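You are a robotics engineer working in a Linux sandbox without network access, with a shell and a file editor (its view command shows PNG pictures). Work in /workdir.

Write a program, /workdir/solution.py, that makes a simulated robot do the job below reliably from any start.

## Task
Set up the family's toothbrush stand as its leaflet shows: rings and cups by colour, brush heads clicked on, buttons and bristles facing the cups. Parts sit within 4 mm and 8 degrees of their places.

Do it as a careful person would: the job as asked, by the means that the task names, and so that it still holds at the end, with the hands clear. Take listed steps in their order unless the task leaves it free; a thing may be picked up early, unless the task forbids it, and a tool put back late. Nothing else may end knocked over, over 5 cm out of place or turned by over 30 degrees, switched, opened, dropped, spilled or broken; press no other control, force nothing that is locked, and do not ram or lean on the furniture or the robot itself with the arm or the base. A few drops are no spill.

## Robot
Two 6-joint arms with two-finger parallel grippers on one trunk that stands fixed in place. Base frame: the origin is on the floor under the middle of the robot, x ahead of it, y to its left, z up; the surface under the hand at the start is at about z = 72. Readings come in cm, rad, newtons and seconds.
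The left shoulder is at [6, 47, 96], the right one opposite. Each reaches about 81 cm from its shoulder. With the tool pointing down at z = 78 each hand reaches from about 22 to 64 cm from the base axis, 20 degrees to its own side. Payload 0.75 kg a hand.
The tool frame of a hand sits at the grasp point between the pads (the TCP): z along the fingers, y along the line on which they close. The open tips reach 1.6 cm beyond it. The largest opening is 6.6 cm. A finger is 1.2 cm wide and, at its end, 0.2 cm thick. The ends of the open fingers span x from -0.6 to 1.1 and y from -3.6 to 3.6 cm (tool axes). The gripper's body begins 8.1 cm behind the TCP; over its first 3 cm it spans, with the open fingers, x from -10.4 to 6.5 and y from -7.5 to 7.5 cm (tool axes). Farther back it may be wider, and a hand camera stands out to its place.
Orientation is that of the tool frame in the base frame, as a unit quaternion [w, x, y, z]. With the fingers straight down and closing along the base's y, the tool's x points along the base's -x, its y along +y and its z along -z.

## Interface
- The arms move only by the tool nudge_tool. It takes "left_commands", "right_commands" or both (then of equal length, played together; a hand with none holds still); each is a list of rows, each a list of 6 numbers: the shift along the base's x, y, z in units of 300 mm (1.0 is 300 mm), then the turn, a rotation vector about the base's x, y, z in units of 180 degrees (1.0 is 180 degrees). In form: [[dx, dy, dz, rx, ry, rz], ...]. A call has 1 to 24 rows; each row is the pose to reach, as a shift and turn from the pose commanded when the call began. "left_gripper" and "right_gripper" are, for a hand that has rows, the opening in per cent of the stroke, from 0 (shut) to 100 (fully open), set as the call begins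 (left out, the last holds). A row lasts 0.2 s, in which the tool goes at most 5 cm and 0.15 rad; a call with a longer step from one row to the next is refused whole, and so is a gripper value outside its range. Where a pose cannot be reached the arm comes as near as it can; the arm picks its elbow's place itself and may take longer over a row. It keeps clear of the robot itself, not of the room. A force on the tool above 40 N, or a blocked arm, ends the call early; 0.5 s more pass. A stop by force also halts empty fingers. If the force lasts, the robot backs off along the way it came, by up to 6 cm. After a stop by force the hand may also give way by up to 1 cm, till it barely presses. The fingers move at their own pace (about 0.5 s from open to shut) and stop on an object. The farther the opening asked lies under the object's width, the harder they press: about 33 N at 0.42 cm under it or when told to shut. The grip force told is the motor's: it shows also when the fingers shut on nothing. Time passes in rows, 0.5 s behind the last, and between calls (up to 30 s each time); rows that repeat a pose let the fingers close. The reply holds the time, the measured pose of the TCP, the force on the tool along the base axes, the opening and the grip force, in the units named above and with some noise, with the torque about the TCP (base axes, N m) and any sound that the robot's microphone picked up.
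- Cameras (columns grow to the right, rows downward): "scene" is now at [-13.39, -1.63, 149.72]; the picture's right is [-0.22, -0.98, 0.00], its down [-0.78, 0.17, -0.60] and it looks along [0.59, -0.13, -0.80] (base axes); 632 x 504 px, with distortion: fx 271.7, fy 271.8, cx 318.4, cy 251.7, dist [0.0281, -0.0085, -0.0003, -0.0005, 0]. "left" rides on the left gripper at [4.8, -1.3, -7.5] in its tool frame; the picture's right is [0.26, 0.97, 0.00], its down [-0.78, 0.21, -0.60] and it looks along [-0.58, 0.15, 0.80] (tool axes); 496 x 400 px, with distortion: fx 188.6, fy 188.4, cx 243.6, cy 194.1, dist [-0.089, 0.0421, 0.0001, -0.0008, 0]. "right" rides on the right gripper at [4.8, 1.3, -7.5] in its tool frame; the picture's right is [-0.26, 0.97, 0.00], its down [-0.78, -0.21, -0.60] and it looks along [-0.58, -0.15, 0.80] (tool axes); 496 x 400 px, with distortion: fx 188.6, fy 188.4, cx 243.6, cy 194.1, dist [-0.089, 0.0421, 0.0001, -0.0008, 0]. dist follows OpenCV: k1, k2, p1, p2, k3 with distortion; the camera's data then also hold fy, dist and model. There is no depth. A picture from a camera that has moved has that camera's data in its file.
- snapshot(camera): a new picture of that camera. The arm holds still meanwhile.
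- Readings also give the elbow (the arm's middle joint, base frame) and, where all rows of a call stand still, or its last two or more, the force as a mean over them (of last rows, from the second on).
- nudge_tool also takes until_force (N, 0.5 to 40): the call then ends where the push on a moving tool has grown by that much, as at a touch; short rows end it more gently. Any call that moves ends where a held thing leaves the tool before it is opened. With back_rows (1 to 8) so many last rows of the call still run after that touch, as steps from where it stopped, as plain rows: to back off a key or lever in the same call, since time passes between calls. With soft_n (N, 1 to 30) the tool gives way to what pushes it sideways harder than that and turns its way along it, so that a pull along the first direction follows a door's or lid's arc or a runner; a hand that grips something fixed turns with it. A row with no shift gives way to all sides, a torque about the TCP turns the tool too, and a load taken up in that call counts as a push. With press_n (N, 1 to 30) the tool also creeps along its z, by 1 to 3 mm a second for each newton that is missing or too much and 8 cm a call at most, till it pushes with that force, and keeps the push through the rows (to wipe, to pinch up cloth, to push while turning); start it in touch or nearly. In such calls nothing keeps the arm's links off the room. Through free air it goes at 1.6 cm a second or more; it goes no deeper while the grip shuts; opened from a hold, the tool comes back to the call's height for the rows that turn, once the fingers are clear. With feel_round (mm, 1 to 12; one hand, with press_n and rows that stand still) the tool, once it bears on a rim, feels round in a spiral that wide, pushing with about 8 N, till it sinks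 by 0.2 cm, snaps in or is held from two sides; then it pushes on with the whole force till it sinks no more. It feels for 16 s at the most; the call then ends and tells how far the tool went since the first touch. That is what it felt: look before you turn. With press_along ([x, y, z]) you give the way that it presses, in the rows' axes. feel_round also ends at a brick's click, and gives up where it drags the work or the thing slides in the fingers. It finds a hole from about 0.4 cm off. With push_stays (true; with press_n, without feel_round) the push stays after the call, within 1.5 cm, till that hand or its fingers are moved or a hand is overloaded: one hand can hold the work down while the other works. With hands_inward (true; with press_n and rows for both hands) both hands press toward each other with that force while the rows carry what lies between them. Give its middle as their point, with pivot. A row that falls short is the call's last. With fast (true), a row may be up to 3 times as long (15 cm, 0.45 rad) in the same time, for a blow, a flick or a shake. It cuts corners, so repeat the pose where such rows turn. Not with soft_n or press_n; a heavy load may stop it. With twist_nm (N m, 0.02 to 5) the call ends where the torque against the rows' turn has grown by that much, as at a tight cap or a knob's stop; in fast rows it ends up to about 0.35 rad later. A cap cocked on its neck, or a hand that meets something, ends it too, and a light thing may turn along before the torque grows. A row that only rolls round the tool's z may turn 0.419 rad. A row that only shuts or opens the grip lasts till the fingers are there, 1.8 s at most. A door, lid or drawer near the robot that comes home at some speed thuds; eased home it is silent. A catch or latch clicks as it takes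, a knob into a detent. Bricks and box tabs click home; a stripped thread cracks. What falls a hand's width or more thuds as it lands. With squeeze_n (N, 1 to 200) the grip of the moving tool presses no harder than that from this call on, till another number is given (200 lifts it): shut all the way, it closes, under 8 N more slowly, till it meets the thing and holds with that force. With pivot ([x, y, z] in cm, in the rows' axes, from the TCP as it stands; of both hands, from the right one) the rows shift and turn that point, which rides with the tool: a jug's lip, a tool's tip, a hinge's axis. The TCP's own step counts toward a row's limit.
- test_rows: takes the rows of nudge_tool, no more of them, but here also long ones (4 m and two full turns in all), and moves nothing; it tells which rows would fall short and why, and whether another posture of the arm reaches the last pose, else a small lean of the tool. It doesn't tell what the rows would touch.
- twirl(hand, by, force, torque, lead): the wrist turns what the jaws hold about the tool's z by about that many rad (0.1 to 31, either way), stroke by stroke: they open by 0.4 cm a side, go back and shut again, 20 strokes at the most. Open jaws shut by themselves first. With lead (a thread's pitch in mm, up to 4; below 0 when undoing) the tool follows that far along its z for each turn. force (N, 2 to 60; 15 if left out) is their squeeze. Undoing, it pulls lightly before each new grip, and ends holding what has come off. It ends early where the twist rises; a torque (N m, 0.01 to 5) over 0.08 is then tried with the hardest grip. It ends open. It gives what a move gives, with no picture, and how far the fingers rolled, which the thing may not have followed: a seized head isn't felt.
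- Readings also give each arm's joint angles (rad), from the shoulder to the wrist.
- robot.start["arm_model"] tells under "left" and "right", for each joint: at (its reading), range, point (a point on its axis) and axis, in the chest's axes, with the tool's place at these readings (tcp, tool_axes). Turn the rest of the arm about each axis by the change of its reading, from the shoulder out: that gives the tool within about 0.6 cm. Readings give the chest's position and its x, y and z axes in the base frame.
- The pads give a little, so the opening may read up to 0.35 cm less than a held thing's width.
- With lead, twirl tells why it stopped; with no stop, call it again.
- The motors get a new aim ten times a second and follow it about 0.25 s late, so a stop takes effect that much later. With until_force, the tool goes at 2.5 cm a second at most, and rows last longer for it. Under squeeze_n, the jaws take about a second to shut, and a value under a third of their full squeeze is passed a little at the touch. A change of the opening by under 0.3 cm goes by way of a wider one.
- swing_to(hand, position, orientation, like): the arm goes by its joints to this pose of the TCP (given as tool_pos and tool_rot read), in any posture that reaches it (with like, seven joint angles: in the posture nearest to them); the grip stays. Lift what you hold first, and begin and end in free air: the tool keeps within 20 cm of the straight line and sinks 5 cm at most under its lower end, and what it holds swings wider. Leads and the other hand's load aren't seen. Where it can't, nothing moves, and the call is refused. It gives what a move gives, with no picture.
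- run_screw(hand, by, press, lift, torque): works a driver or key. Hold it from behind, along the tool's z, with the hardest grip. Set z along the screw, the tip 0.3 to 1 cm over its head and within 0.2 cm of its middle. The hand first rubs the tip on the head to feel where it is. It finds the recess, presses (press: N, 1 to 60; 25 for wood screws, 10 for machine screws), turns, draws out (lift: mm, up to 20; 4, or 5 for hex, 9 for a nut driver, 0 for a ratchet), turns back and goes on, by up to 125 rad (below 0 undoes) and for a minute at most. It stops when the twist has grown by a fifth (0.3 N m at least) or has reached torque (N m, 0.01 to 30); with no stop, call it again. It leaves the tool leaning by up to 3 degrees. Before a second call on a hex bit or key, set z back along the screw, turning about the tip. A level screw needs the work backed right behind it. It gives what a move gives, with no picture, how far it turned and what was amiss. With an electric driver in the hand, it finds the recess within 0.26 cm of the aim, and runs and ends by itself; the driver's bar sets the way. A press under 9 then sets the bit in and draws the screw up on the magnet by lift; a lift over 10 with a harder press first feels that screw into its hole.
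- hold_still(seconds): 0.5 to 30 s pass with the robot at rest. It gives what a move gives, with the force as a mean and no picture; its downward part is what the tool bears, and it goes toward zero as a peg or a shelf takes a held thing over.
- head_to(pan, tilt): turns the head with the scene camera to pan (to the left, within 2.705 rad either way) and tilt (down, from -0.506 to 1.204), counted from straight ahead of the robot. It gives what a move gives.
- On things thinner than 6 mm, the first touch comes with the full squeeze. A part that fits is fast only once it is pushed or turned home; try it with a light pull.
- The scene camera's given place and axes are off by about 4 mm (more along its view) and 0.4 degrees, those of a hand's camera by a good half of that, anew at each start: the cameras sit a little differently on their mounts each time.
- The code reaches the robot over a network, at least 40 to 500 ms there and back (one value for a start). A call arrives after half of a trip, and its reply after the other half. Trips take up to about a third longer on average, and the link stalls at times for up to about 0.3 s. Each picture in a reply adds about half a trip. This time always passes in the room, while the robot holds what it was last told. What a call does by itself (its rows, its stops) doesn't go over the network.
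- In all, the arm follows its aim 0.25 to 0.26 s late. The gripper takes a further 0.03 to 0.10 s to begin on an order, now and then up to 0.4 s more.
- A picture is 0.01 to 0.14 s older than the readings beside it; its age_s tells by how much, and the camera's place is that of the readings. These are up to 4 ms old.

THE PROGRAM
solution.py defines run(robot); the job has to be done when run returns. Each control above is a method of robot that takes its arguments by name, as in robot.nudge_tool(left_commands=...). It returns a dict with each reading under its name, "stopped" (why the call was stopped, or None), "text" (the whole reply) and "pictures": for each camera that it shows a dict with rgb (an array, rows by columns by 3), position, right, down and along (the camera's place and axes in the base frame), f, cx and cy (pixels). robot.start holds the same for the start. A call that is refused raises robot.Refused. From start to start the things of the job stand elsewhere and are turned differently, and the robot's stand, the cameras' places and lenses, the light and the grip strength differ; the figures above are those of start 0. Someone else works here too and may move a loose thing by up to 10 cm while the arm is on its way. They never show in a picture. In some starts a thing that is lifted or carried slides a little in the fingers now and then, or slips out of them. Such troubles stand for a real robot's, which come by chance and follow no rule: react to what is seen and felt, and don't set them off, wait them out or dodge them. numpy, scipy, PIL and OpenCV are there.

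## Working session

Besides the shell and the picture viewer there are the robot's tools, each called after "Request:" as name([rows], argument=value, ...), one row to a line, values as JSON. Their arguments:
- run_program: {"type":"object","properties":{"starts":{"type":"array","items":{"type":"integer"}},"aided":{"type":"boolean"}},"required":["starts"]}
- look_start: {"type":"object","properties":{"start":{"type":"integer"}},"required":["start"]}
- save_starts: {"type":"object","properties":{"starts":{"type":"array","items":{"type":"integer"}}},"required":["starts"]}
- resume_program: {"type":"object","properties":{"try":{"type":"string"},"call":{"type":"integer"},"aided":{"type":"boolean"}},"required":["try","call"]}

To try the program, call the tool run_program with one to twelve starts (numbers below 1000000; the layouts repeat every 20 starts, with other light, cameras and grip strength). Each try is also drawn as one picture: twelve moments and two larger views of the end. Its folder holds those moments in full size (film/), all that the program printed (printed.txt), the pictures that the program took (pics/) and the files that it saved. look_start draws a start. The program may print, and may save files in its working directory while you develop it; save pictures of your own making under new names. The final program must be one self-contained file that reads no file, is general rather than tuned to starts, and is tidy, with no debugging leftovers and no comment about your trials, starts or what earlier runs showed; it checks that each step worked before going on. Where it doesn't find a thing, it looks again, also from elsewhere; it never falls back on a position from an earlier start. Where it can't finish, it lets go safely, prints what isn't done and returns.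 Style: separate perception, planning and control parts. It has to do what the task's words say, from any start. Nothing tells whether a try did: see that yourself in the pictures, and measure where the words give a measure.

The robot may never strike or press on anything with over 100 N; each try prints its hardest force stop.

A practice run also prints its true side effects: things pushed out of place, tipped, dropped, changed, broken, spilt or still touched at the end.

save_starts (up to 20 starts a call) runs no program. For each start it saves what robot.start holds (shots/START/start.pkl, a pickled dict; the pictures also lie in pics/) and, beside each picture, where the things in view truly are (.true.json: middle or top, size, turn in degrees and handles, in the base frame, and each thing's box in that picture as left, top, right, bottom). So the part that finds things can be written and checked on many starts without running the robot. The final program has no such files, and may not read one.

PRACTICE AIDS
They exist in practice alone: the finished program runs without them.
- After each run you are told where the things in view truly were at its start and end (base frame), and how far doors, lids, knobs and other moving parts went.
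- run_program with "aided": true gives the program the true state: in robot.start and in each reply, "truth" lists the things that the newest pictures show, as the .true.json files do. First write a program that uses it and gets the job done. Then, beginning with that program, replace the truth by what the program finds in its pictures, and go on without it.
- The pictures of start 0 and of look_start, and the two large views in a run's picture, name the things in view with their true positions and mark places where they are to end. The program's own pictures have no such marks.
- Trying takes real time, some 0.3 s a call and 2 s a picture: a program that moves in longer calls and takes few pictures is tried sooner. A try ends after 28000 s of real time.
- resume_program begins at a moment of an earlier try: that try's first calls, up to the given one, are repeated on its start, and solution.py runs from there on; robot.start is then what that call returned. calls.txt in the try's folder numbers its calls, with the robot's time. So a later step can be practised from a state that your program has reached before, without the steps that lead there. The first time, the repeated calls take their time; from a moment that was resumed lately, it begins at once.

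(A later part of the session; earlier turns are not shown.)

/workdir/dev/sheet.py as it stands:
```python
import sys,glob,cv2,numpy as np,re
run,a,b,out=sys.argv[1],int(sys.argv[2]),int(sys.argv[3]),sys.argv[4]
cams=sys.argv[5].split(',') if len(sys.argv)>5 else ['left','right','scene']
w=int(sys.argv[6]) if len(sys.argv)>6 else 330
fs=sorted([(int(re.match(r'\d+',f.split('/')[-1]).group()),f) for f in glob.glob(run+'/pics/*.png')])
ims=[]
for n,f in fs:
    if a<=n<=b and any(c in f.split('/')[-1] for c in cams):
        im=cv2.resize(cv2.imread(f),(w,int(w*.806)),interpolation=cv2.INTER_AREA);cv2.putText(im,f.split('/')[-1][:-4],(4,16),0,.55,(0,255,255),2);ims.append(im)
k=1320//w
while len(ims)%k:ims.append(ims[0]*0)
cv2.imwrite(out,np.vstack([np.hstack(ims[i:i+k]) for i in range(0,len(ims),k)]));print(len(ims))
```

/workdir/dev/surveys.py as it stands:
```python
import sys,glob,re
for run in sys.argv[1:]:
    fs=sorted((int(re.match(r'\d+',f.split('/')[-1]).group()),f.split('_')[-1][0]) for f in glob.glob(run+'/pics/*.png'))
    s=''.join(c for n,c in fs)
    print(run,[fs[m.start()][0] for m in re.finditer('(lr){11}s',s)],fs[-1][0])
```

Request:
run_program(starts=[210,211,212,213,214,215,216,217,218,219,225,229], aided=false)

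```text
start 210: the program ran to its end; ended at 1712 s after 913 calls; force stops 0; side effects: none; picture: runs/026_start210/film.png
truly, at the start (base frame, cm): toothbrush handle middle [57.5, 22.0, 80.1], turned -65.0 degrees; blue name ring middle [31.5, -2.0, 73.3], turned -90.0 degrees; blue rinsing cup middle [42.5, -23.5, 76.8], turned -90.0 degrees; toothbrush handle middle [57.5, -20.5, 80.1], turned -130.0 degrees; pink name ring middle [32.1, 6.6, 73.3], turned 71.0 degrees; pink rinsing cup middle [31.0, 17.6, 76.8], turned -43.0 degrees; toothbrush handle middle [52.0, 27.2, 80.1], turned -105.0 degrees; green name ring middle [29.1, -7.7, 73.3], turned -22.0 degrees; green rinsing cup middle [44.3, 24.8, 76.8], turned 108.0 degrees; toothbrush handle middle [52.0, -25.2, 80.1], turned -35.0 degrees; yellow name ring middle [34.5, 2.1, 73.3], turned -169.0 degrees; yellow rinsing cup middle [36.4, -15.7, 76.8], turned 172.0 degrees; orange toothpaste tube middle [32.7, -38.8, 78.3], turned -153.0 degrees; brush head middle [38.3, 11.6, 76.7], turned -120.0 degrees; brush head middle [38.3, 4.4, 76.7], turned -70.0 degrees; brush head middle [38.4, -2.7, 76.7], turned -40.0 degrees
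truly, at the end (base frame, cm): toothbrush handle middle [57.1, 13.4, 80.7], turned -88.0 degrees; blue name ring middle [57.2, 13.4, 85.7], turned -22.0 degrees; blue rinsing cup middle [51.0, 13.2, 77.4], turned -49.0 degrees; toothbrush handle middle [57.1, -11.3, 80.7], turned -92.0 degrees; pink name ring middle [57.1, 6.2, 85.7], turned 32.0 degrees; pink rinsing cup middle [50.8, 6.2, 77.4], turned -113.0 degrees; toothbrush handle middle [57.1, 6.2, 80.7], turned -91.0 degrees; green name ring middle [57.0, -4.1, 85.7], turned 112.0 degrees; green rinsing cup middle [50.9, -4.3, 77.4], turned -171.0 degrees; toothbrush handle middle [57.0, -4.2, 80.7], turned -87.0 degrees; yellow name ring middle [57.1, -11.3, 85.7], turned -168.0 degrees; yellow rinsing cup middle [50.9, -11.2, 77.4], turned -68.0 degrees; orange toothpaste tube middle [57.2, 1.0, 79.8], turned 90.0 degrees; brush head middle [56.9, 13.3, 90.0], turned -88.0 degrees; brush head middle [56.9, 6.2, 90.0], turned -90.0 degrees; brush head middle [56.8, -11.3, 90.0], turned -90.0 degrees
The stand is set up.

start 211: the program ran to its end; ended at 1735 s after 933 calls; force stops 0; side effects: none; picture: runs/026_start211/film.png
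truly, at the start (base frame, cm): toothbrush handle middle [57.5, 32.0, 80.1], turned -65.0 degrees; blue name ring middle [34.1, 6.7, 73.3], turned -26.0 degrees; blue rinsing cup middle [45.3, -24.9, 74.6], turned 158.0 degrees; toothbrush handle middle [57.5, -10.5, 80.1], turned -130.0 degrees; pink name ring middle [28.1, 20.7, 73.3], turned 52.0 degrees; pink rinsing cup middle [28.7, 28.9, 76.8], turned 143.0 degrees; toothbrush handle middle [52.0, 37.2, 80.1], turned -105.0 degrees; green name ring middle [34.0, 1.3, 73.3], turned 163.0 degrees; green rinsing cup middle [39.9, 34.1, 76.8], turned 5.0 degrees; toothbrush handle middle [52.0, -15.2, 80.1], turned -35.0 degrees; yellow name ring middle [26.8, 9.0, 72.4], turned 128.0 degrees; yellow rinsing cup middle [31.7, -9.3, 76.8], turned 1.0 degrees; orange toothpaste tube middle [37.5, -28.8, 78.3], turned 159.0 degrees; brush head middle [38.3, 21.6, 76.7], turned -120.0 degrees; brush head middle [38.3, 14.4, 76.7], turned -70.0 degrees; brush head middle [38.4, 7.3, 76.7], turned -40.0 degrees
truly, at the end (base frame, cm): toothbrush handle middle [57.0, 23.3, 80.7], turned -89.0 degrees; blue name ring middle [57.0, 23.3, 85.7], turned -57.0 degrees; blue rinsing cup middle [50.8, 23.2, 77.4], turned 170.0 degrees; toothbrush handle middle [57.0, -1.3, 80.7], turned -92.0 degrees; pink name ring middle [57.0, 16.1, 85.7], turned -68.0 degrees; pink rinsing cup middle [50.7, 16.2, 77.4], turned -96.0 degrees; toothbrush handle middle [57.0, 16.1, 80.7], turned -91.0 degrees; green name ring middle [57.0, 5.9, 85.7], turned 140.0 degrees; green rinsing cup middle [50.9, 5.8, 77.4], turned 126.0 degrees; toothbrush handle middle [57.0, 5.9, 80.7], turned -86.0 degrees; yellow name ring middle [57.0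, -1.2, 85.7], turned -81.0 degrees; yellow rinsing cup middle [50.8, -1.2, 77.4], turned -68.0 degrees; orange toothpaste tube middle [57.0, 11.0, 79.8], turned -91.0 degrees; brush head middle [56.8, 23.3, 90.0], turned -88.0 degrees; brush head middle [56.8, 16.1, 90.0], turned -92.0 degrees; brush head middle [56.8, -1.3, 90.0], turned -92.0 degrees
The stand is set up.

start 212: the program ran to its end; ended at 2052 s after 939 calls; force stops 0; side effects: none; picture: runs/026_start212/film.png
truly, at the start (base frame, cm): toothbrush handle middle [57.5, 22.0, 80.1], turned -65.0 degrees; blue name ring middle [28.4, 0.0, 73.3], turned 1.0 degrees; blue rinsing cup middle [41.0, -27.1, 76.8], turned -45.0 degrees; toothbrush handle middle [57.5, -20.5, 80.1], turned -130.0 degrees; pink name ring middle [30.3, 13.8, 73.3], turned 5.0 degrees; pink rinsing cup middle [32.5, 23.3, 76.8], turned 32.0 degrees; toothbrush handle middle [52.0, 27.2, 80.1], turned -105.0 degrees; green name ring middle [26.0, -8.0, 72.4], turned -61.0 degrees; green rinsing cup middle [41.5, 25.5, 76.8], turned -90.0 degrees; toothbrush handle middle [52.0, -25.2, 80.1], turned -35.0 degrees; yellow name ring middle [33.2, 2.3, 73.3], turned 88.0 degrees; yellow rinsing cup middle [32.2, -19.7, 76.8], turned -173.0 degrees; orange toothpaste tube middle [35.6, -36.9, 78.3], turned -177.0 degrees; brush head middle [38.3, 11.6, 76.7], turned -120.0 degrees; brush head middle [38.3, 4.4, 76.7], turned -70.0 degrees; brush head middle [38.4, -2.7, 76.7], turned -40.0 degrees
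truly, at the end (base frame, cm): toothbrush handle middle [57.0, 13.3, 80.7], turned -90.0 degrees; blue name ring middle [57.0, 13.3, 85.7], turned 80.0 degrees; blue rinsing cup middle [50.9, 13.2, 77.4], turned 116.0 degrees; toothbrush handle middle [57.1, -11.3, 80.7], turned -88.0 degrees; pink name ring middle [57.0, 6.1, 85.7], turned -119.0 degrees; pink rinsing cup middle [50.9, 6.1, 77.4], turned -48.0 degrees; toothbrush handle middle [57.0, 6.2, 80.7], turned -94.0 degrees; green name ring middle [57.1, -4.2, 85.7], turned 139.0 degrees; green rinsing cup middle [51.0, -4.2, 77.4], turned 0.0 degrees; toothbrush handle middle [57.2, -4.2, 80.7], turned -89.0 degrees; yellow name ring middle [57.1, -11.3, 85.7], turned 99.0 degrees; yellow rinsing cup middle [51.0, -11.2, 77.4], turned -34.0 degrees; orange toothpaste tube middle [57.1, 1.0, 79.8], turned 90.0 degrees; brush head middle [56.8, 13.3, 90.0], turned -89.0 degrees; brush head middle [56.8, 6.2, 90.0], turned -91.0 degrees; brush head middle [56.8, -11.3, 90.0], turned -87.0 degrees
Setback: the orange tube has moved.
The stand is set up.

start 213: the program ran to its end; ended at 1726 s after 948 calls; force stops 0; side effects: none; picture: runs/026_start213/film.png
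truly, at the start (base frame, cm): toothbrush handle middle [57.5, 32.0, 80.1], turned -65.0 degrees; blue name ring middle [32.3, 2.6, 73.3], turned 87.0 degrees; blue rinsing cup middle [44.2, -24.6, 74.6], turned -174.0 degrees; toothbrush handle middle [57.5, -10.5, 80.1], turned -130.0 degrees; pink name ring middle [28.6, 19.8, 73.3], turned 163.0 degrees; pink rinsing cup middle [30.8, 28.8, 76.8], turned -79.0 degrees; toothbrush handle middle [52.0, 37.2, 80.1], turned -105.0 degrees; green name ring middle [26.8, -2.3, 72.4], turned 11.0 degrees; green rinsing cup middle [43.9, 38.5, 76.8], turned -125.0 degrees; toothbrush handle middle [52.0, -15.2, 80.1], turned -35.0 degrees; yellow name ring middle [31.5, 14.0, 73.3], turned -90.0 degrees; yellow rinsing cup middle [33.0, -6.5, 76.8], turned -90.0 degrees; orange toothpaste tube middle [35.9, -14.3, 79.2], turned 108.0 degrees; brush head middle [38.3, 21.6, 76.7], turned -120.0 degrees; brush head middle [38.3, 14.4, 76.7], turned -70.0 degrees; brush head middle [38.4, 7.3, 76.7], turned -40.0 degrees
truly, at the end (base frame, cm): toothbrush handle middle [57.1, 23.3, 80.7], turned -90.0 degrees; blue name ring middle [57.2, 23.2, 85.7], turned 77.0 degrees; blue rinsing cup middle [50.8, 23.3, 77.4], turned 5.0 degrees; toothbrush handle middle [57.1, -1.2, 80.7], turned -90.0 degrees; pink name ring middle [57.0, 16.1, 85.7], turned 44.0 degrees; pink rinsing cup middle [50.8, 16.2, 77.4], turned 60.0 degrees; toothbrush handle middle [57.1, 16.2, 80.7], turned -91.0 degrees; green name ring middle [57.1, 6.0, 85.7], turned 134.0 degrees; green rinsing cup middle [50.9, 5.9, 77.4], turned -4.0 degrees; toothbrush handle middle [57.1, 5.9, 80.7], turned -90.0 degrees; yellow name ring middle [57.0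, -1.2, 85.7], turned 161.0 degrees; yellow rinsing cup middle [51.0, -1.3, 77.4], turned -150.0 degrees; orange toothpaste tube middle [57.2, 11.0, 79.8], turned 90.0 degrees; brush head middle [56.9, 23.3, 90.0], turned -89.0 degrees; brush head middle [56.9, -1.2, 90.0], turned -90.0 degrees; brush head middle [56.9, 5.9, 90.0], turned -84.0 degrees
The stand is set up.

start 214: the program ran to its end; ended at 1974 s after 988 calls; force stops 0; side effects: none; picture: runs/026_start214/film.png
truly, at the start (base frame, cm): toothbrush handle middle [57.5, 27.0, 80.1], turned -65.0 degrees; blue name ring middle [25.8, 5.9, 72.4], turned 81.0 degrees; blue rinsing cup middle [41.5, -15.5, 76.8], turned 125.0 degrees; toothbrush handle middle [57.5, -15.5, 80.1], turned -130.0 degrees; pink name ring middle [26.4, 17.3, 72.4], turned -145.0 degrees; pink rinsing cup middle [32.5, 23.5, 76.8], turned -90.0 degrees; toothbrush handle middle [52.0, 32.2, 80.1], turned -105.0 degrees; green name ring middle [34.7, -2.2, 73.3], turned 174.0 degrees; green rinsing cup middle [42.0, 27.9, 76.8], turned -33.0 degrees; toothbrush handle middle [52.0, -20.2, 80.1], turned -35.0 degrees; yellow name ring middle [33.2, 10.8, 73.3], turned -177.0 degrees; yellow rinsing cup middle [32.7, -9.4, 76.8], turned 175.0 degrees; orange toothpaste tube middle [71.5, -19.8, 73.0], turned 89.0 degrees; brush head middle [38.3, 16.6, 76.7], turned -120.0 degrees; brush head middle [38.3, 9.4, 76.7], turned -70.0 degrees; brush head middle [38.4, 2.3, 76.7], turned -40.0 degrees
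truly, at the end (base frame, cm): toothbrush handle middle [57.0, 18.4, 80.7], turned -91.0 degrees; blue name ring middle [57.1, 18.4, 85.7], turned -149.0 degrees; blue rinsing cup middle [50.8, 18.4, 77.4], turned 125.0 degrees; toothbrush handle middle [56.9, -6.2, 80.7], turned -88.0 degrees; pink name ring middle [57.0, 11.2, 85.7], turned 96.0 degrees; pink rinsing cup middle [50.7, 11.2, 77.4], turned -161.0 degrees; toothbrush handle middle [57.0, 11.2, 80.7], turned -91.0 degrees; green name ring middle [56.9, 0.9, 85.7], turned 144.0 degrees; green rinsing cup middle [50.6, 1.0, 77.4], turned -112.0 degrees; toothbrush handle middle [56.9, 0.8, 80.7], turned -92.0 degrees; yellow name ring middle [56.9, -6.2, 85.7], turned -174.0 degrees; yellow rinsing cup middle [50.8, -6.1, 77.4], turned -85.0 degrees; orange toothpaste tube middle [56.9, 6.0, 79.8], turned 89.0 degrees; brush head middle [56.8, 18.4, 90.0], turned -89.0 degrees; brush head middle [56.6, -6.2, 90.0], turned -88.0 degrees; brush head middle [56.7, 11.2, 90.0], turned -91.0 degrees
The stand is set up.

start 215: the program ran to its end; ended at 2125 s after 991 calls; force stops 0; side effects: none; picture: runs/026_start215/film.png
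truly, at the start (base frame, cm): toothbrush handle middle [62.5, 27.0, 80.1], turned -65.0 degrees; blue name ring middle [33.3, 1.0, 73.3], turned 180.0 degrees; blue rinsing cup middle [46.1, -21.2, 76.8], turned 97.0 degrees; toothbrush handle middle [62.5, -15.5, 80.1], turned -130.0 degrees; pink name ring middle [31.6, 11.5, 72.4], turned 65.0 degrees; pink rinsing cup middle [38.9, 27.1, 76.8], turned 176.0 degrees; toothbrush handle middle [57.0, 32.2, 80.1], turned -105.0 degrees; green name ring middle [36.5, -3.0, 73.3], turned -90.0 degrees; green rinsing cup middle [46.5, 30.5, 76.8], turned -90.0 degrees; toothbrush handle middle [57.0, -20.2, 80.1], turned -35.0 degrees; yellow name ring middle [32.2, 6.1, 73.0], turned 76.0 degrees; yellow rinsing cup middle [35.3, -9.2, 76.8], turned 103.0 degrees; orange toothpaste tube middle [47.2, -33.2, 78.3], turned 162.0 degrees; brush head middle [43.3, 16.6, 76.7], turned -120.0 degrees; brush head middle [43.3, 9.4, 76.7], turned -70.0 degrees; brush head middle [43.4, 2.3, 76.7], turned -40.0 degrees
truly, at the end (base frame, cm): toothbrush handle middle [62.0, 18.3, 80.7], turned -89.0 degrees; blue rinsing cup middle [55.7, 18.3, 77.4], turned -58.0 degrees; toothbrush handle middle [62.1, 0.8, 80.7], turned -90.0 degrees; pink rinsing cup middle [55.9, 11.1, 77.4], turned 97.0 degrees; toothbrush handle middle [62.1, 11.2, 80.7], turned -91.0 degrees; green name ring middle [62.1, 0.8, 85.7], turned -110.0 degrees; green rinsing cup middle [55.9, 0.6, 77.4], turned 151.0 degrees; toothbrush handle middle [62.0, -6.3, 80.7], turned -89.0 degrees; yellow name ring middle [62.0, -6.3, 85.7], turned -37.0 degrees; yellow rinsing cup middle [55.8, -6.4, 77.4], turned -167.0 degrees; orange toothpaste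 tube middle [62.1, 5.9, 79.8], turned 90.0 degrees; brush head middle [61.8, 18.3, 90.0], turned -91.0 degrees; brush head middle [61.9, 0.8, 90.0], turned -91.0 degrees; brush head middle [61.8, -6.3, 90.0], turned -86.0 degrees; brush head middle [61.8, 11.2, 90.0], turned -93.0 degrees
Setback: a straight move is out of reach.
The stand is set up.

start 216: the program ran to its end; ended at 2207 s after 1226 calls; force stops 0; side effects: none; picture: runs/026_start216/film.png
truly, at the start (base frame, cm): toothbrush handle middle [57.5, 22.0, 80.1], turned -65.0 degrees; blue name ring middle [28.7, -3.8, 73.3], turned -164.0 degrees; blue rinsing cup middle [44.5, -20.7, 76.8], turned 9.0 degrees; toothbrush handle middle [57.5, -20.5, 80.1], turned -130.0 degrees; pink name ring middle [33.7, 8.0, 73.3], turned -18.0 degrees; pink rinsing cup middle [30.6, 22.2, 76.8], turned 51.0 degrees; toothbrush handle middle [52.0, 27.2, 80.1], turned -105.0 degrees; green name ring middle [31.5, -8.0, 73.3], turned -90.0 degrees; green rinsing cup middle [41.5, 25.5, 76.8], turned -90.0 degrees; toothbrush handle middle [52.0, -25.2, 80.1], turned -35.0 degrees; yellow name ring middle [28.5, 6.0, 73.3], turned -1.0 degrees; yellow rinsing cup middle [28.8, -14.7, 76.8], turned -154.0 degrees; orange toothpaste tube middle [34.8, -39.5, 78.3], turned -139.0 degrees; brush head middle [38.3, 11.6, 76.7], turned -120.0 degrees; brush head middle [38.3, 4.4, 76.7], turned -70.0 degrees; brush head middle [38.4, -2.7, 76.7], turned -40.0 degrees
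truly, at the end (base frame, cm): toothbrush handle middle [57.0, 13.2, 80.7], turned -93.0 degrees; blue name ring middle [57.0, 13.3, 85.7], turned -102.0 degrees; blue rinsing cup middle [50.7, 13.2, 77.4], turned 130.0 degrees; toothbrush handle middle [57.0, -11.3, 80.7], turned -90.0 degrees; pink name ring middle [57.0, 6.1, 85.7], turned -57.0 degrees; pink rinsing cup middle [50.8, 6.1, 77.4], turned -8.0 degrees; toothbrush handle middle [57.0, 6.1, 80.7], turned -90.0 degrees; green name ring middle [57.1, -4.2, 85.7], turned 6.0 degrees; green rinsing cup middle [50.9, -4.3, 77.4], turned 8.0 degrees; toothbrush handle middle [57.1, -4.2, 80.7], turned -87.0 degrees; yellow name ring middle [57.0, -11.3, 85.7], turned -80.0 degrees; yellow rinsing cup middle [50.8, -11.3, 77.4], turned 106.0 degrees; orange toothpaste tube middle [57.0, 1.0, 79.8], turned 90.0 degrees; brush head middle [56.9, -4.2, 90.0], turned -91.0 degrees; brush head middle [56.8, 13.2, 90.0], turned -87.0 degrees; brush head middle [56.8, -11.3, 90.0], turned -90.0 degrees
Setback: no grasp is found for the head.
Setback: the head isn't where it was.
Setback: no grasp is found for the head.
Setback: the head wasn't gripped.
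Setback: the green cup isn't where it was.
Setback: the blue cup isn't seen where it was put.
The stand is set up.

start 217: the program ran to its end; ended at 1733 s after 955 calls; force stops 0; side effects: none; picture: runs/026_start217/film.png
truly, at the start (base frame, cm): toothbrush handle middle [57.5, 17.0, 80.1], turned -65.0 degrees; blue name ring middle [33.6, -8.0, 73.3], turned 132.0 degrees; blue rinsing cup middle [43.3, -31.7, 76.8], turned -115.0 degrees; toothbrush handle middle [57.5, -25.5, 80.1], turned -130.0 degrees; pink name ring middle [26.1, 16.4, 72.4], turned -91.0 degrees; pink rinsing cup middle [32.5, 13.5, 76.8], turned -90.0 degrees; toothbrush handle middle [52.0, 22.2, 80.1], turned -105.0 degrees; green name ring middle [33.1, -14.1, 73.3], turned -59.0 degrees; green rinsing cup middle [45.9, 24.4, 76.8], turned -85.0 degrees; toothbrush handle middle [52.0, -30.2, 80.1], turned -35.0 degrees; yellow name ring middle [29.5, -2.3, 73.3], turned -61.0 degrees; yellow rinsing cup middle [34.5, -21.5, 76.8], turned 165.0 degrees; orange toothpaste tube middle [31.1, -38.5, 78.3], turned 174.0 degrees; brush head middle [38.3, 6.6, 76.7], turned -120.0 degrees; brush head middle [38.3, -0.6, 76.7], turned -70.0 degrees; brush head middle [38.4, -7.7, 76.7], turned -40.0 degrees
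truly, at the end (base frame, cm): toothbrush handle middle [56.8, 8.3, 80.7], turned -91.0 degrees; blue rinsing cup middle [50.6, 8.1, 77.4], turned 97.0 degrees; toothbrush handle middle [57.0, -16.3, 80.7], turned -91.0 degrees; pink name ring middle [57.0, 1.2, 85.7], turned -82.0 degrees; pink rinsing cup middle [50.8, 1.1, 77.4], turned 41.0 degrees; toothbrush handle middle [57.0, 1.2, 80.7], turned -84.0 degrees; green name ring middle [56.9, -9.2, 85.7], turned 23.0 degrees; green rinsing cup middle [50.8, -9.2, 77.4], turned -25.0 degrees; toothbrush handle middle [57.0, -9.3, 80.7], turned -88.0 degrees; yellow name ring middle [57.0, -16.3, 85.7], turned -144.0 degrees; yellow rinsing cup middle [50.7, -16.3, 77.4], turned -55.0 degrees; orange toothpaste tube middle [57.0, -4.0, 79.8], turned -90.0 degrees; brush head middle [56.8, 1.2, 90.0], turned -96.0 degrees; brush head middle [56.6, 8.3, 90.0], turned -90.0 degrees; brush head middle [56.8, -16.3, 90.0], turned -91.0 degrees; brush head middle [56.7, -9.3, 90.0], turned -85.0 degrees
The stand is set up.

start 218: the program ran to its end; ended at 1692 s after 955 calls; force stops 0; side effects: none; picture: runs/026_start218/film.png
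truly, at the start (base frame, cm): toothbrush handle middle [57.5, 22.0, 80.1], turned -65.0 degrees; blue name ring middle [33.1, -3.6, 73.3], turned -76.0 degrees; blue rinsing cup middle [45.0, -26.4, 76.8], turned 157.0 degrees; toothbrush handle middle [57.5, -20.5, 80.1], turned -130.0 degrees; pink name ring middle [25.9, 7.8, 72.4], turned 163.0 degrees; pink rinsing cup middle [34.3, 20.8, 76.8], turned 87.0 degrees; toothbrush handle middle [52.0, 27.2, 80.1], turned -105.0 degrees; green name ring middle [27.5, -10.2, 73.1], turned -24.0 degrees; green rinsing cup middle [44.1, 29.4, 76.8], turned 41.0 degrees; toothbrush handle middle [52.0, -25.2, 80.1], turned -35.0 degrees; yellow name ring middle [26.5, 3.1, 72.4], turned 123.0 degrees; yellow rinsing cup middle [33.0, -16.5, 76.8], turned -90.0 degrees; orange toothpaste tube middle [30.4, -33.9, 78.3], turned -9.0 degrees; brush head middle [38.3, 11.6, 76.7], turned -120.0 degrees; brush head middle [38.3, 4.4, 76.7], turned -70.0 degrees; brush head middle [38.4, -2.7, 76.7], turned -40.0 degrees
truly, at the end (base frame, cm): toothbrush handle middle [57.2, 13.3, 80.7], turned -91.0 degrees; blue name ring middle [57.2, 13.2, 85.7], turned -78.0 degrees; blue rinsing cup middle [51.0, 13.2, 77.4], turned -22.0 degrees; toothbrush handle middle [57.1, -11.3, 80.7], turned -92.0 degrees; pink name ring middle [57.2, 6.1, 85.7], turned -98.0 degrees; pink rinsing cup middle [50.8, 6.1, 77.4], turned 6.0 degrees; toothbrush handle middle [57.2, 6.2, 80.7], turned -92.0 degrees; green name ring middle [57.0, -4.1, 85.7], turned 159.0 degrees; green rinsing cup middle [50.8, -4.1, 77.4], turned 111.0 degrees; toothbrush handle middle [57.0, -4.2, 80.7], turned -91.0 degrees; yellow name ring middle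 [57.0, -11.3, 85.7], turned -8.0 degrees; yellow rinsing cup middle [50.8, -11.3, 77.4], turned 179.0 degrees; orange toothpaste tube middle [57.0, 1.0, 79.8], turned 89.0 degrees; brush head middle [56.9, 13.3, 90.0], turned -92.0 degrees; brush head middle [56.9, 6.2, 90.0], turned -89.0 degrees; brush head middle [56.9, -11.3, 90.0], turned -91.0 degrees
The stand is set up.

start 219: the program ran to its end; ended at 2026 s after 1215 calls; force stops 0; side effects: none; picture: runs/026_start219/film.png
truly, at the start (base frame, cm): toothbrush handle middle [57.5, 27.0, 80.1], turned -65.0 degrees; blue name ring middle [31.5, 3.0, 73.3], turned -90.0 degrees; blue rinsing cup middle [49.2, -27.9, 75.9], turned 178.0 degrees; toothbrush handle middle [57.5, -15.5, 80.1], turned -130.0 degrees; pink name ring middle [31.7, 12.7, 73.3], turned 9.0 degrees; pink rinsing cup middle [33.3, 28.2, 76.8], turned 119.0 degrees; toothbrush handle middle [52.0, 32.2, 80.1], turned -105.0 degrees; green name ring middle [33.6, -3.9, 73.3], turned 58.0 degrees; green rinsing cup middle [41.5, 30.5, 76.8], turned -90.0 degrees; toothbrush handle middle [52.0, -20.2, 80.1], turned -35.0 degrees; yellow name ring middle [27.6, 7.2, 73.1], turned 111.0 degrees; yellow rinsing cup middle [33.0, -11.5, 76.8], turned -90.0 degrees; orange toothpaste tube middle [33.7, -28.6, 78.3], turned -33.0 degrees; brush head middle [38.3, 16.6, 76.7], turned -120.0 degrees; brush head middle [38.3, 9.4, 76.7], turned -70.0 degrees; brush head middle [38.4, 2.3, 76.7], turned -40.0 degrees
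truly, at the end (base frame, cm): toothbrush handle middle [57.1, 18.3, 80.7], turned -91.0 degrees; blue name ring middle [57.1, 18.3, 85.7], turned -122.0 degrees; blue rinsing cup middle [50.9, 18.4, 77.4], turned 61.0 degrees; toothbrush handle middle [57.2, -6.3, 80.7], turned -93.0 degrees; pink rinsing cup middle [51.0, 11.1, 77.4], turned 49.0 degrees; toothbrush handle middle [57.1, 11.2, 80.7], turned -91.0 degrees; green name ring middle [57.0, 0.9, 85.7], turned 49.0 degrees; green rinsing cup middle [51.0, 0.8, 77.4], turned -180.0 degrees; toothbrush handle middle [57.1, 0.8, 80.7], turned -90.0 degrees; yellow name ring middle [57.2, -6.4, 85.7], turned -98.0 degrees; yellow rinsing cup middle [50.9, -6.2, 77.4], turned -160.0 degrees; orange toothpaste tube middle [57.2, 5.9, 79.8], turned 89.0 degrees; brush head middle [56.9, 18.3, 90.0], turned -89.0 degrees; brush head middle [56.8, 0.8, 90.0], turned -89.0 degrees; brush head middle [56.8, 11.2, 90.0], turned -91.0 degrees; brush head middle [57.0, -6.3, 90.0], turned -84.0 degrees
Setback: the yellow ring has swung in the fingers.
Setback: there is no room to put the yellow ring down.
Setback: there is no room to put the yellow ring down.
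Setback: there is no room to put the yellow ring down.
Setback: a part had to be let go.
Setback: the blue cup isn't seen where it was.
The stand is set up.

start 225: the program ran to its end; ended at 1880 s after 1114 calls; force stops 0; side effects: none; picture: runs/026_start225/film.png
truly, at the start (base frame, cm): toothbrush handle middle [62.5, 12.0, 80.1], turned -65.0 degrees; blue name ring middle [31.6, -12.7, 72.4], turned 71.0 degrees; blue rinsing cup middle [54.0, -47.0, 75.9], turned -64.0 degrees; toothbrush handle middle [62.5, -30.5, 80.1], turned -130.0 degrees; pink name ring middle [33.6, 2.9, 73.3], turned -159.0 degrees; pink rinsing cup middle [35.3, 13.4, 76.8], turned 124.0 degrees; toothbrush handle middle [57.0, 17.2, 80.1], turned -105.0 degrees; green name ring middle [39.0, -16.1, 73.3], turned -104.0 degrees; green rinsing cup middle [46.5, 15.5, 76.8], turned -90.0 degrees; toothbrush handle middle [57.0, -35.2, 80.1], turned -35.0 degrees; yellow name ring middle [30.9, -3.5, 72.4], turned -123.0 degrees; yellow rinsing cup middle [34.7, -24.1, 76.8], turned -10.0 degrees; orange toothpaste tube middle [48.9, -30.8, 79.2], turned 107.0 degrees; brush head middle [43.3, 1.6, 76.7], turned -120.0 degrees; brush head middle [43.3, -5.6, 76.7], turned -70.0 degrees; brush head middle [43.4, -12.7, 76.7], turned -40.0 degrees
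truly, at the end (base frame, cm): toothbrush handle middle [61.9, -21.2, 80.7], turned -91.0 degrees; blue name ring middle [62.0, 3.4, 85.7], turned 70.0 degrees; blue rinsing cup middle [55.9, 3.5, 77.4], turned 97.0 degrees; toothbrush handle middle [62.0, -3.8, 80.7], turned -91.0 degrees; pink name ring middle [62.0, -3.8, 85.7], turned 131.0 degrees; pink rinsing cup middle [55.8, -3.8, 77.4], turned 84.0 degrees; toothbrush handle middle [62.0, 3.4, 80.7], turned -87.0 degrees; green name ring middle [61.9, -14.0, 85.7], turned -35.0 degrees; green rinsing cup middle [55.8, -14.0, 77.4], turned 100.0 degrees; toothbrush handle middle [61.9, -14.1, 80.7], turned -89.0 degrees; yellow name ring middle [61.9, -21.2, 85.7], turned -102.0 degrees; yellow rinsing cup middle [55.7, -21.3, 77.4], turned 130.0 degrees; orange toothpaste tube middle [62.1, -8.9, 79.8], turned -90.0 degrees; brush head middle [61.8, -3.8, 90.0], turned -90.0 degrees; brush head middle [61.8, 3.4, 90.0], turned -89.0 degrees; brush head middle [61.7, -21.2, 90.0], turned -91.0 degrees
Setback: the blue cup isn't seen where it was put.
The stand is set up.

start 229: the program ran to its end; ended at 1847 s after 1047 calls; force stops 0; side effects: none; picture: runs/026_start229/film.png
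truly, at the start (base frame, cm): toothbrush handle middle [62.5, 17.0, 80.1], turned -65.0 degrees; blue name ring middle [36.5, -7.0, 73.3], turned -90.0 degrees; blue rinsing cup middle [49.9, -28.9, 76.8], turned 74.0 degrees; toothbrush handle middle [62.5, -25.5, 80.1], turned -130.0 degrees; pink name ring middle [32.0, 3.5, 72.9], turned 166.0 degrees; pink rinsing cup middle [35.3, 14.3, 76.8], turned 75.0 degrees; toothbrush handle middle [57.0, 22.2, 80.1], turned -105.0 degrees; green name ring middle [36.5, -13.0, 73.3], turned -90.0 degrees; green rinsing cup middle [40.8, 24.3, 76.8], turned -88.0 degrees; toothbrush handle middle [57.0, -30.2, 80.1], turned -35.0 degrees; yellow name ring middle [32.5, -2.8, 73.0], turned 156.0 degrees; yellow rinsing cup middle [35.5, -19.4, 76.8], turned -174.0 degrees; orange toothpaste tube middle [34.3, -31.1, 79.2], turned -16.0 degrees; brush head middle [43.3, 6.6, 76.7], turned -120.0 degrees; brush head middle [43.3, -0.6, 76.7], turned -70.0 degrees; brush head middle [43.4, -7.7, 76.7], turned -40.0 degrees
truly, at the end (base frame, cm): toothbrush handle middle [62.1, 8.3, 80.7], turned -90.0 degrees; blue name ring middle [62.1, 8.3, 85.7], turned -100.0 degrees; blue rinsing cup middle [55.8, 8.3, 77.4], turned -54.0 degrees; toothbrush handle middle [62.1, -16.2, 80.7], turned -91.0 degrees; pink name ring middle [62.1, 1.3, 85.7], turned -41.0 degrees; pink rinsing cup middle [55.9, 1.2, 77.4], turned 18.0 degrees; toothbrush handle middle [62.2, 1.3, 80.7], turned -89.0 degrees; green name ring middle [62.1, -9.1, 85.7], turned -50.0 degrees; green rinsing cup middle [55.9, -9.0, 77.4], turned 32.0 degrees; toothbrush handle middle [62.1, -9.1, 80.7], turned -88.0 degrees; yellow name ring middle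 [62.1, -16.2, 85.7], turned 32.0 degrees; yellow rinsing cup middle [55.8, -16.3, 77.4], turned -44.0 degrees; orange toothpaste tube middle [62.1, -3.9, 79.8], turned -92.0 degrees; brush head middle [61.8, -9.1, 90.0], turned -90.0 degrees; brush head middle [61.9, 1.3, 90.0], turned -90.0 degrees; brush head middle [61.9, 8.3, 90.0], turned -90.0 degrees
Setback: the orange tube isn't seen where it was put.
The stand is set up.
```

```bash
cd /workdir; python3 dev/surveys.py runs/026_start21[2569] runs/026_start22*; for n in 219 216; do ls runs/026_start$n/pics | grep png | sort -n | tr '\n' ' ' | sed 's/.png//g; s/_left/l/g; s/_right/r/g; s/_scene/s/g' | cut -c400-2000; done
```

```text
runs/026_start212 [3] 994
runs/026_start215 [3] 1045
runs/026_start216 [3, 601, 649, 771, 827, 1041, 1143] 1278
runs/026_start219 [3, 418, 1149] 1267
runs/026_start225 [3, 1061] 1166
runs/026_start229 [3, 739] 1099
 274l 279l 283l 284r 290l 291r 299l 301l 304l 305s 308l 309s 317l 321l 326l 327r 329l 330r 336l 337r 343l 345l 348l 349s 351l 352s 360l 364l 369l 370r 376l 377r 384l 387l 392l 393s 395l 396s 402l 404l 406l 408l 418l 419r 422l 423r 425l 426r 428l 429r 433l 434r 437l 438r 440l 441r 444l 445r 448l 449r 451l 452r 454l 455r 456s 460l 461s 463l 464s 470l 477l 483l 484r 490l 491r 497l 498r 500l 501r 506l 507r 509l 510r 512l 513r 516l 517r 524l 525r 530l 531r 533l 534r 540l 541r 549r 551r 553r 555r 562l 564l 567l 569l 572l 573s 577l 578s 584l 587l 591l 592r 600l 601r 615l 616r 622l 624l 626l 628l 630l 632l 635l 636s 639l 640s 646l 649l 652l 653r 655l 656r 669l 670r 675l 678l 681l 684l 687l 688s 692l 693s 698l 701l 705l 706r 708l 709r 717l 718r 726l 727r 741l 742r 750l 752l 754l 756l 762r 763s 766r 767s 773r 777r 780r 781l 783r 784l 792r 793l 795r 796l 798r 799l 801r 802l 809r 810l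 825r 826l 831r 833r 836r 837s 841r 842s 852r 854r 857r 858s 862r 863s 873r 875r 879r 880s 883r 884s 889r 896r 897l 903r 911l 912s 915l 916s 921l 924l 929l 930r 932l 933r 935l 936r 938l 939r 948l 949r 955l 962r 970l 971s 973l 974s 985l 991r 997l 999l 1003l 1009r 1014r 1016r 1021l 1023l 1028l 1029s 1033l 1034s 1046l 1048l 1051l 1052s 1054l 1055s 1060l 1065l 1069l 1070r 1078l 1079r 1084l 1085s 1087l 1088s 1093l 1098l 1101l 1102r 1110l 1111r 1116r 1117s 1119r 1120s 1125r 1130r 1136r 1142l 1143s 1145l 1146s 1149l 1150r 1153l 1154r 1156l 1157r 1159l 1160r 1164l 1165r 1167l 1168r 1170l 1171r 1174l 1175r 1178l 1179r 1181l 1182r 1184l 1185r 1186s 1190l 1191s 1193l 1194s 1200l 1205l 1212l 1213r 1215l 1216r 1224l 122
 284l 285s 287l 288s 294l 299l 304l 305r 310l 311r 318l 319r 324l 326l 333r 334s 337r 338s 345r 351r 356r 357l 363r 364l 369r 372r 378l 379s 381l 382s 388l 392l 396l 397r 404l 405r 412l 414l 421r 422s 424r 425s 431r 435r 439r 440l 447r 448l 455r 457r 459r 462r 468l 469s 474l 475s 482l 485l 489l 490r 492l 493r 495l 496r 498l 499r 513l 514r 520l 522l 524l 526l 533r 534s 539r 540s 545r 549r 552r 553l 566r 567l 574r 576r 579r 580s 584r 585s 595r 597r 601l 602r 605l 606r 608l 609r 611l 612r 616l 617r 619l 620r 622l 623r 626l 627r 630l 631r 633l 634r 637l 638r 639s 642r 643s 645r 646s 649l 650r 653l 654r 656l 657r 659l 660r 664l 665r 667l 668r 670l 671r 674l 675r 678l 679r 681l 682r 685l 686r 687s 690l 692l 695l 696s 701l 702s 707l 711l 715l 716r 718l 719r 732l 733r 741l 743l 747l 748s 752l 753s 766l 768l 771l 772r 775l 776r 778l 779r 781l 782r 787l 788r 790l 791r 793l 794r 797l 798r 801l 802r 804l 805r 807l 808r 809s 813r 814s 816r 817s 827l 828r 831l 832r 834l 835r 837l 838r 842l 843r 845l 846r 848l 849r 852l 853r 856l 857r 859l 860r 862l 863r 865s 868r 871r 874r 875s 879r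 880s 885r 889r 892r 893l 906r 907l 912r 914r 919r 920s 922r 923s 928r 936r 939r 940l 948r 949l 954l 963r 965r 967r 973l 977l 981l 983l 987l 992r 998l 999s 1001l 1002s 1007l 1011l 1016l 1017r 1025l 1026r 1034l 1035s 1037l 1038s 1041l 1042r 1045l 1046r 1048l 1049r 1051l 1052r 1056l 1057r 1059l 1060r 1062l 1063r 1066l 1067r 1070l 1071r 1073l 1074r 1076l 1077r 1078s 1082l 1083s 1085l 1086s 1091l 1097l 1100l 1101r 1103l 1104r 1112l 1113r 1121r 1122s 1124r 1125s 1130r 1134r 1140r 1143l 1144r 1147l 1148r 1150l 1151r 
```

```bash
cd /workdir; python3 dev/sheet.py runs/026_start219 392 410 /tmp/a1.png left,right 440; python3 dev/sheet.py runs/026_start219 458 480 /tmp/a2.png left,right 440;python3 -c "
import cv2,numpy as np
cv2.imwrite('/tmp/a.png',np.vstack([cv2.imread('/tmp/a%d.png'%i) for i in (1,2)]))"
```

```text
6
6
```

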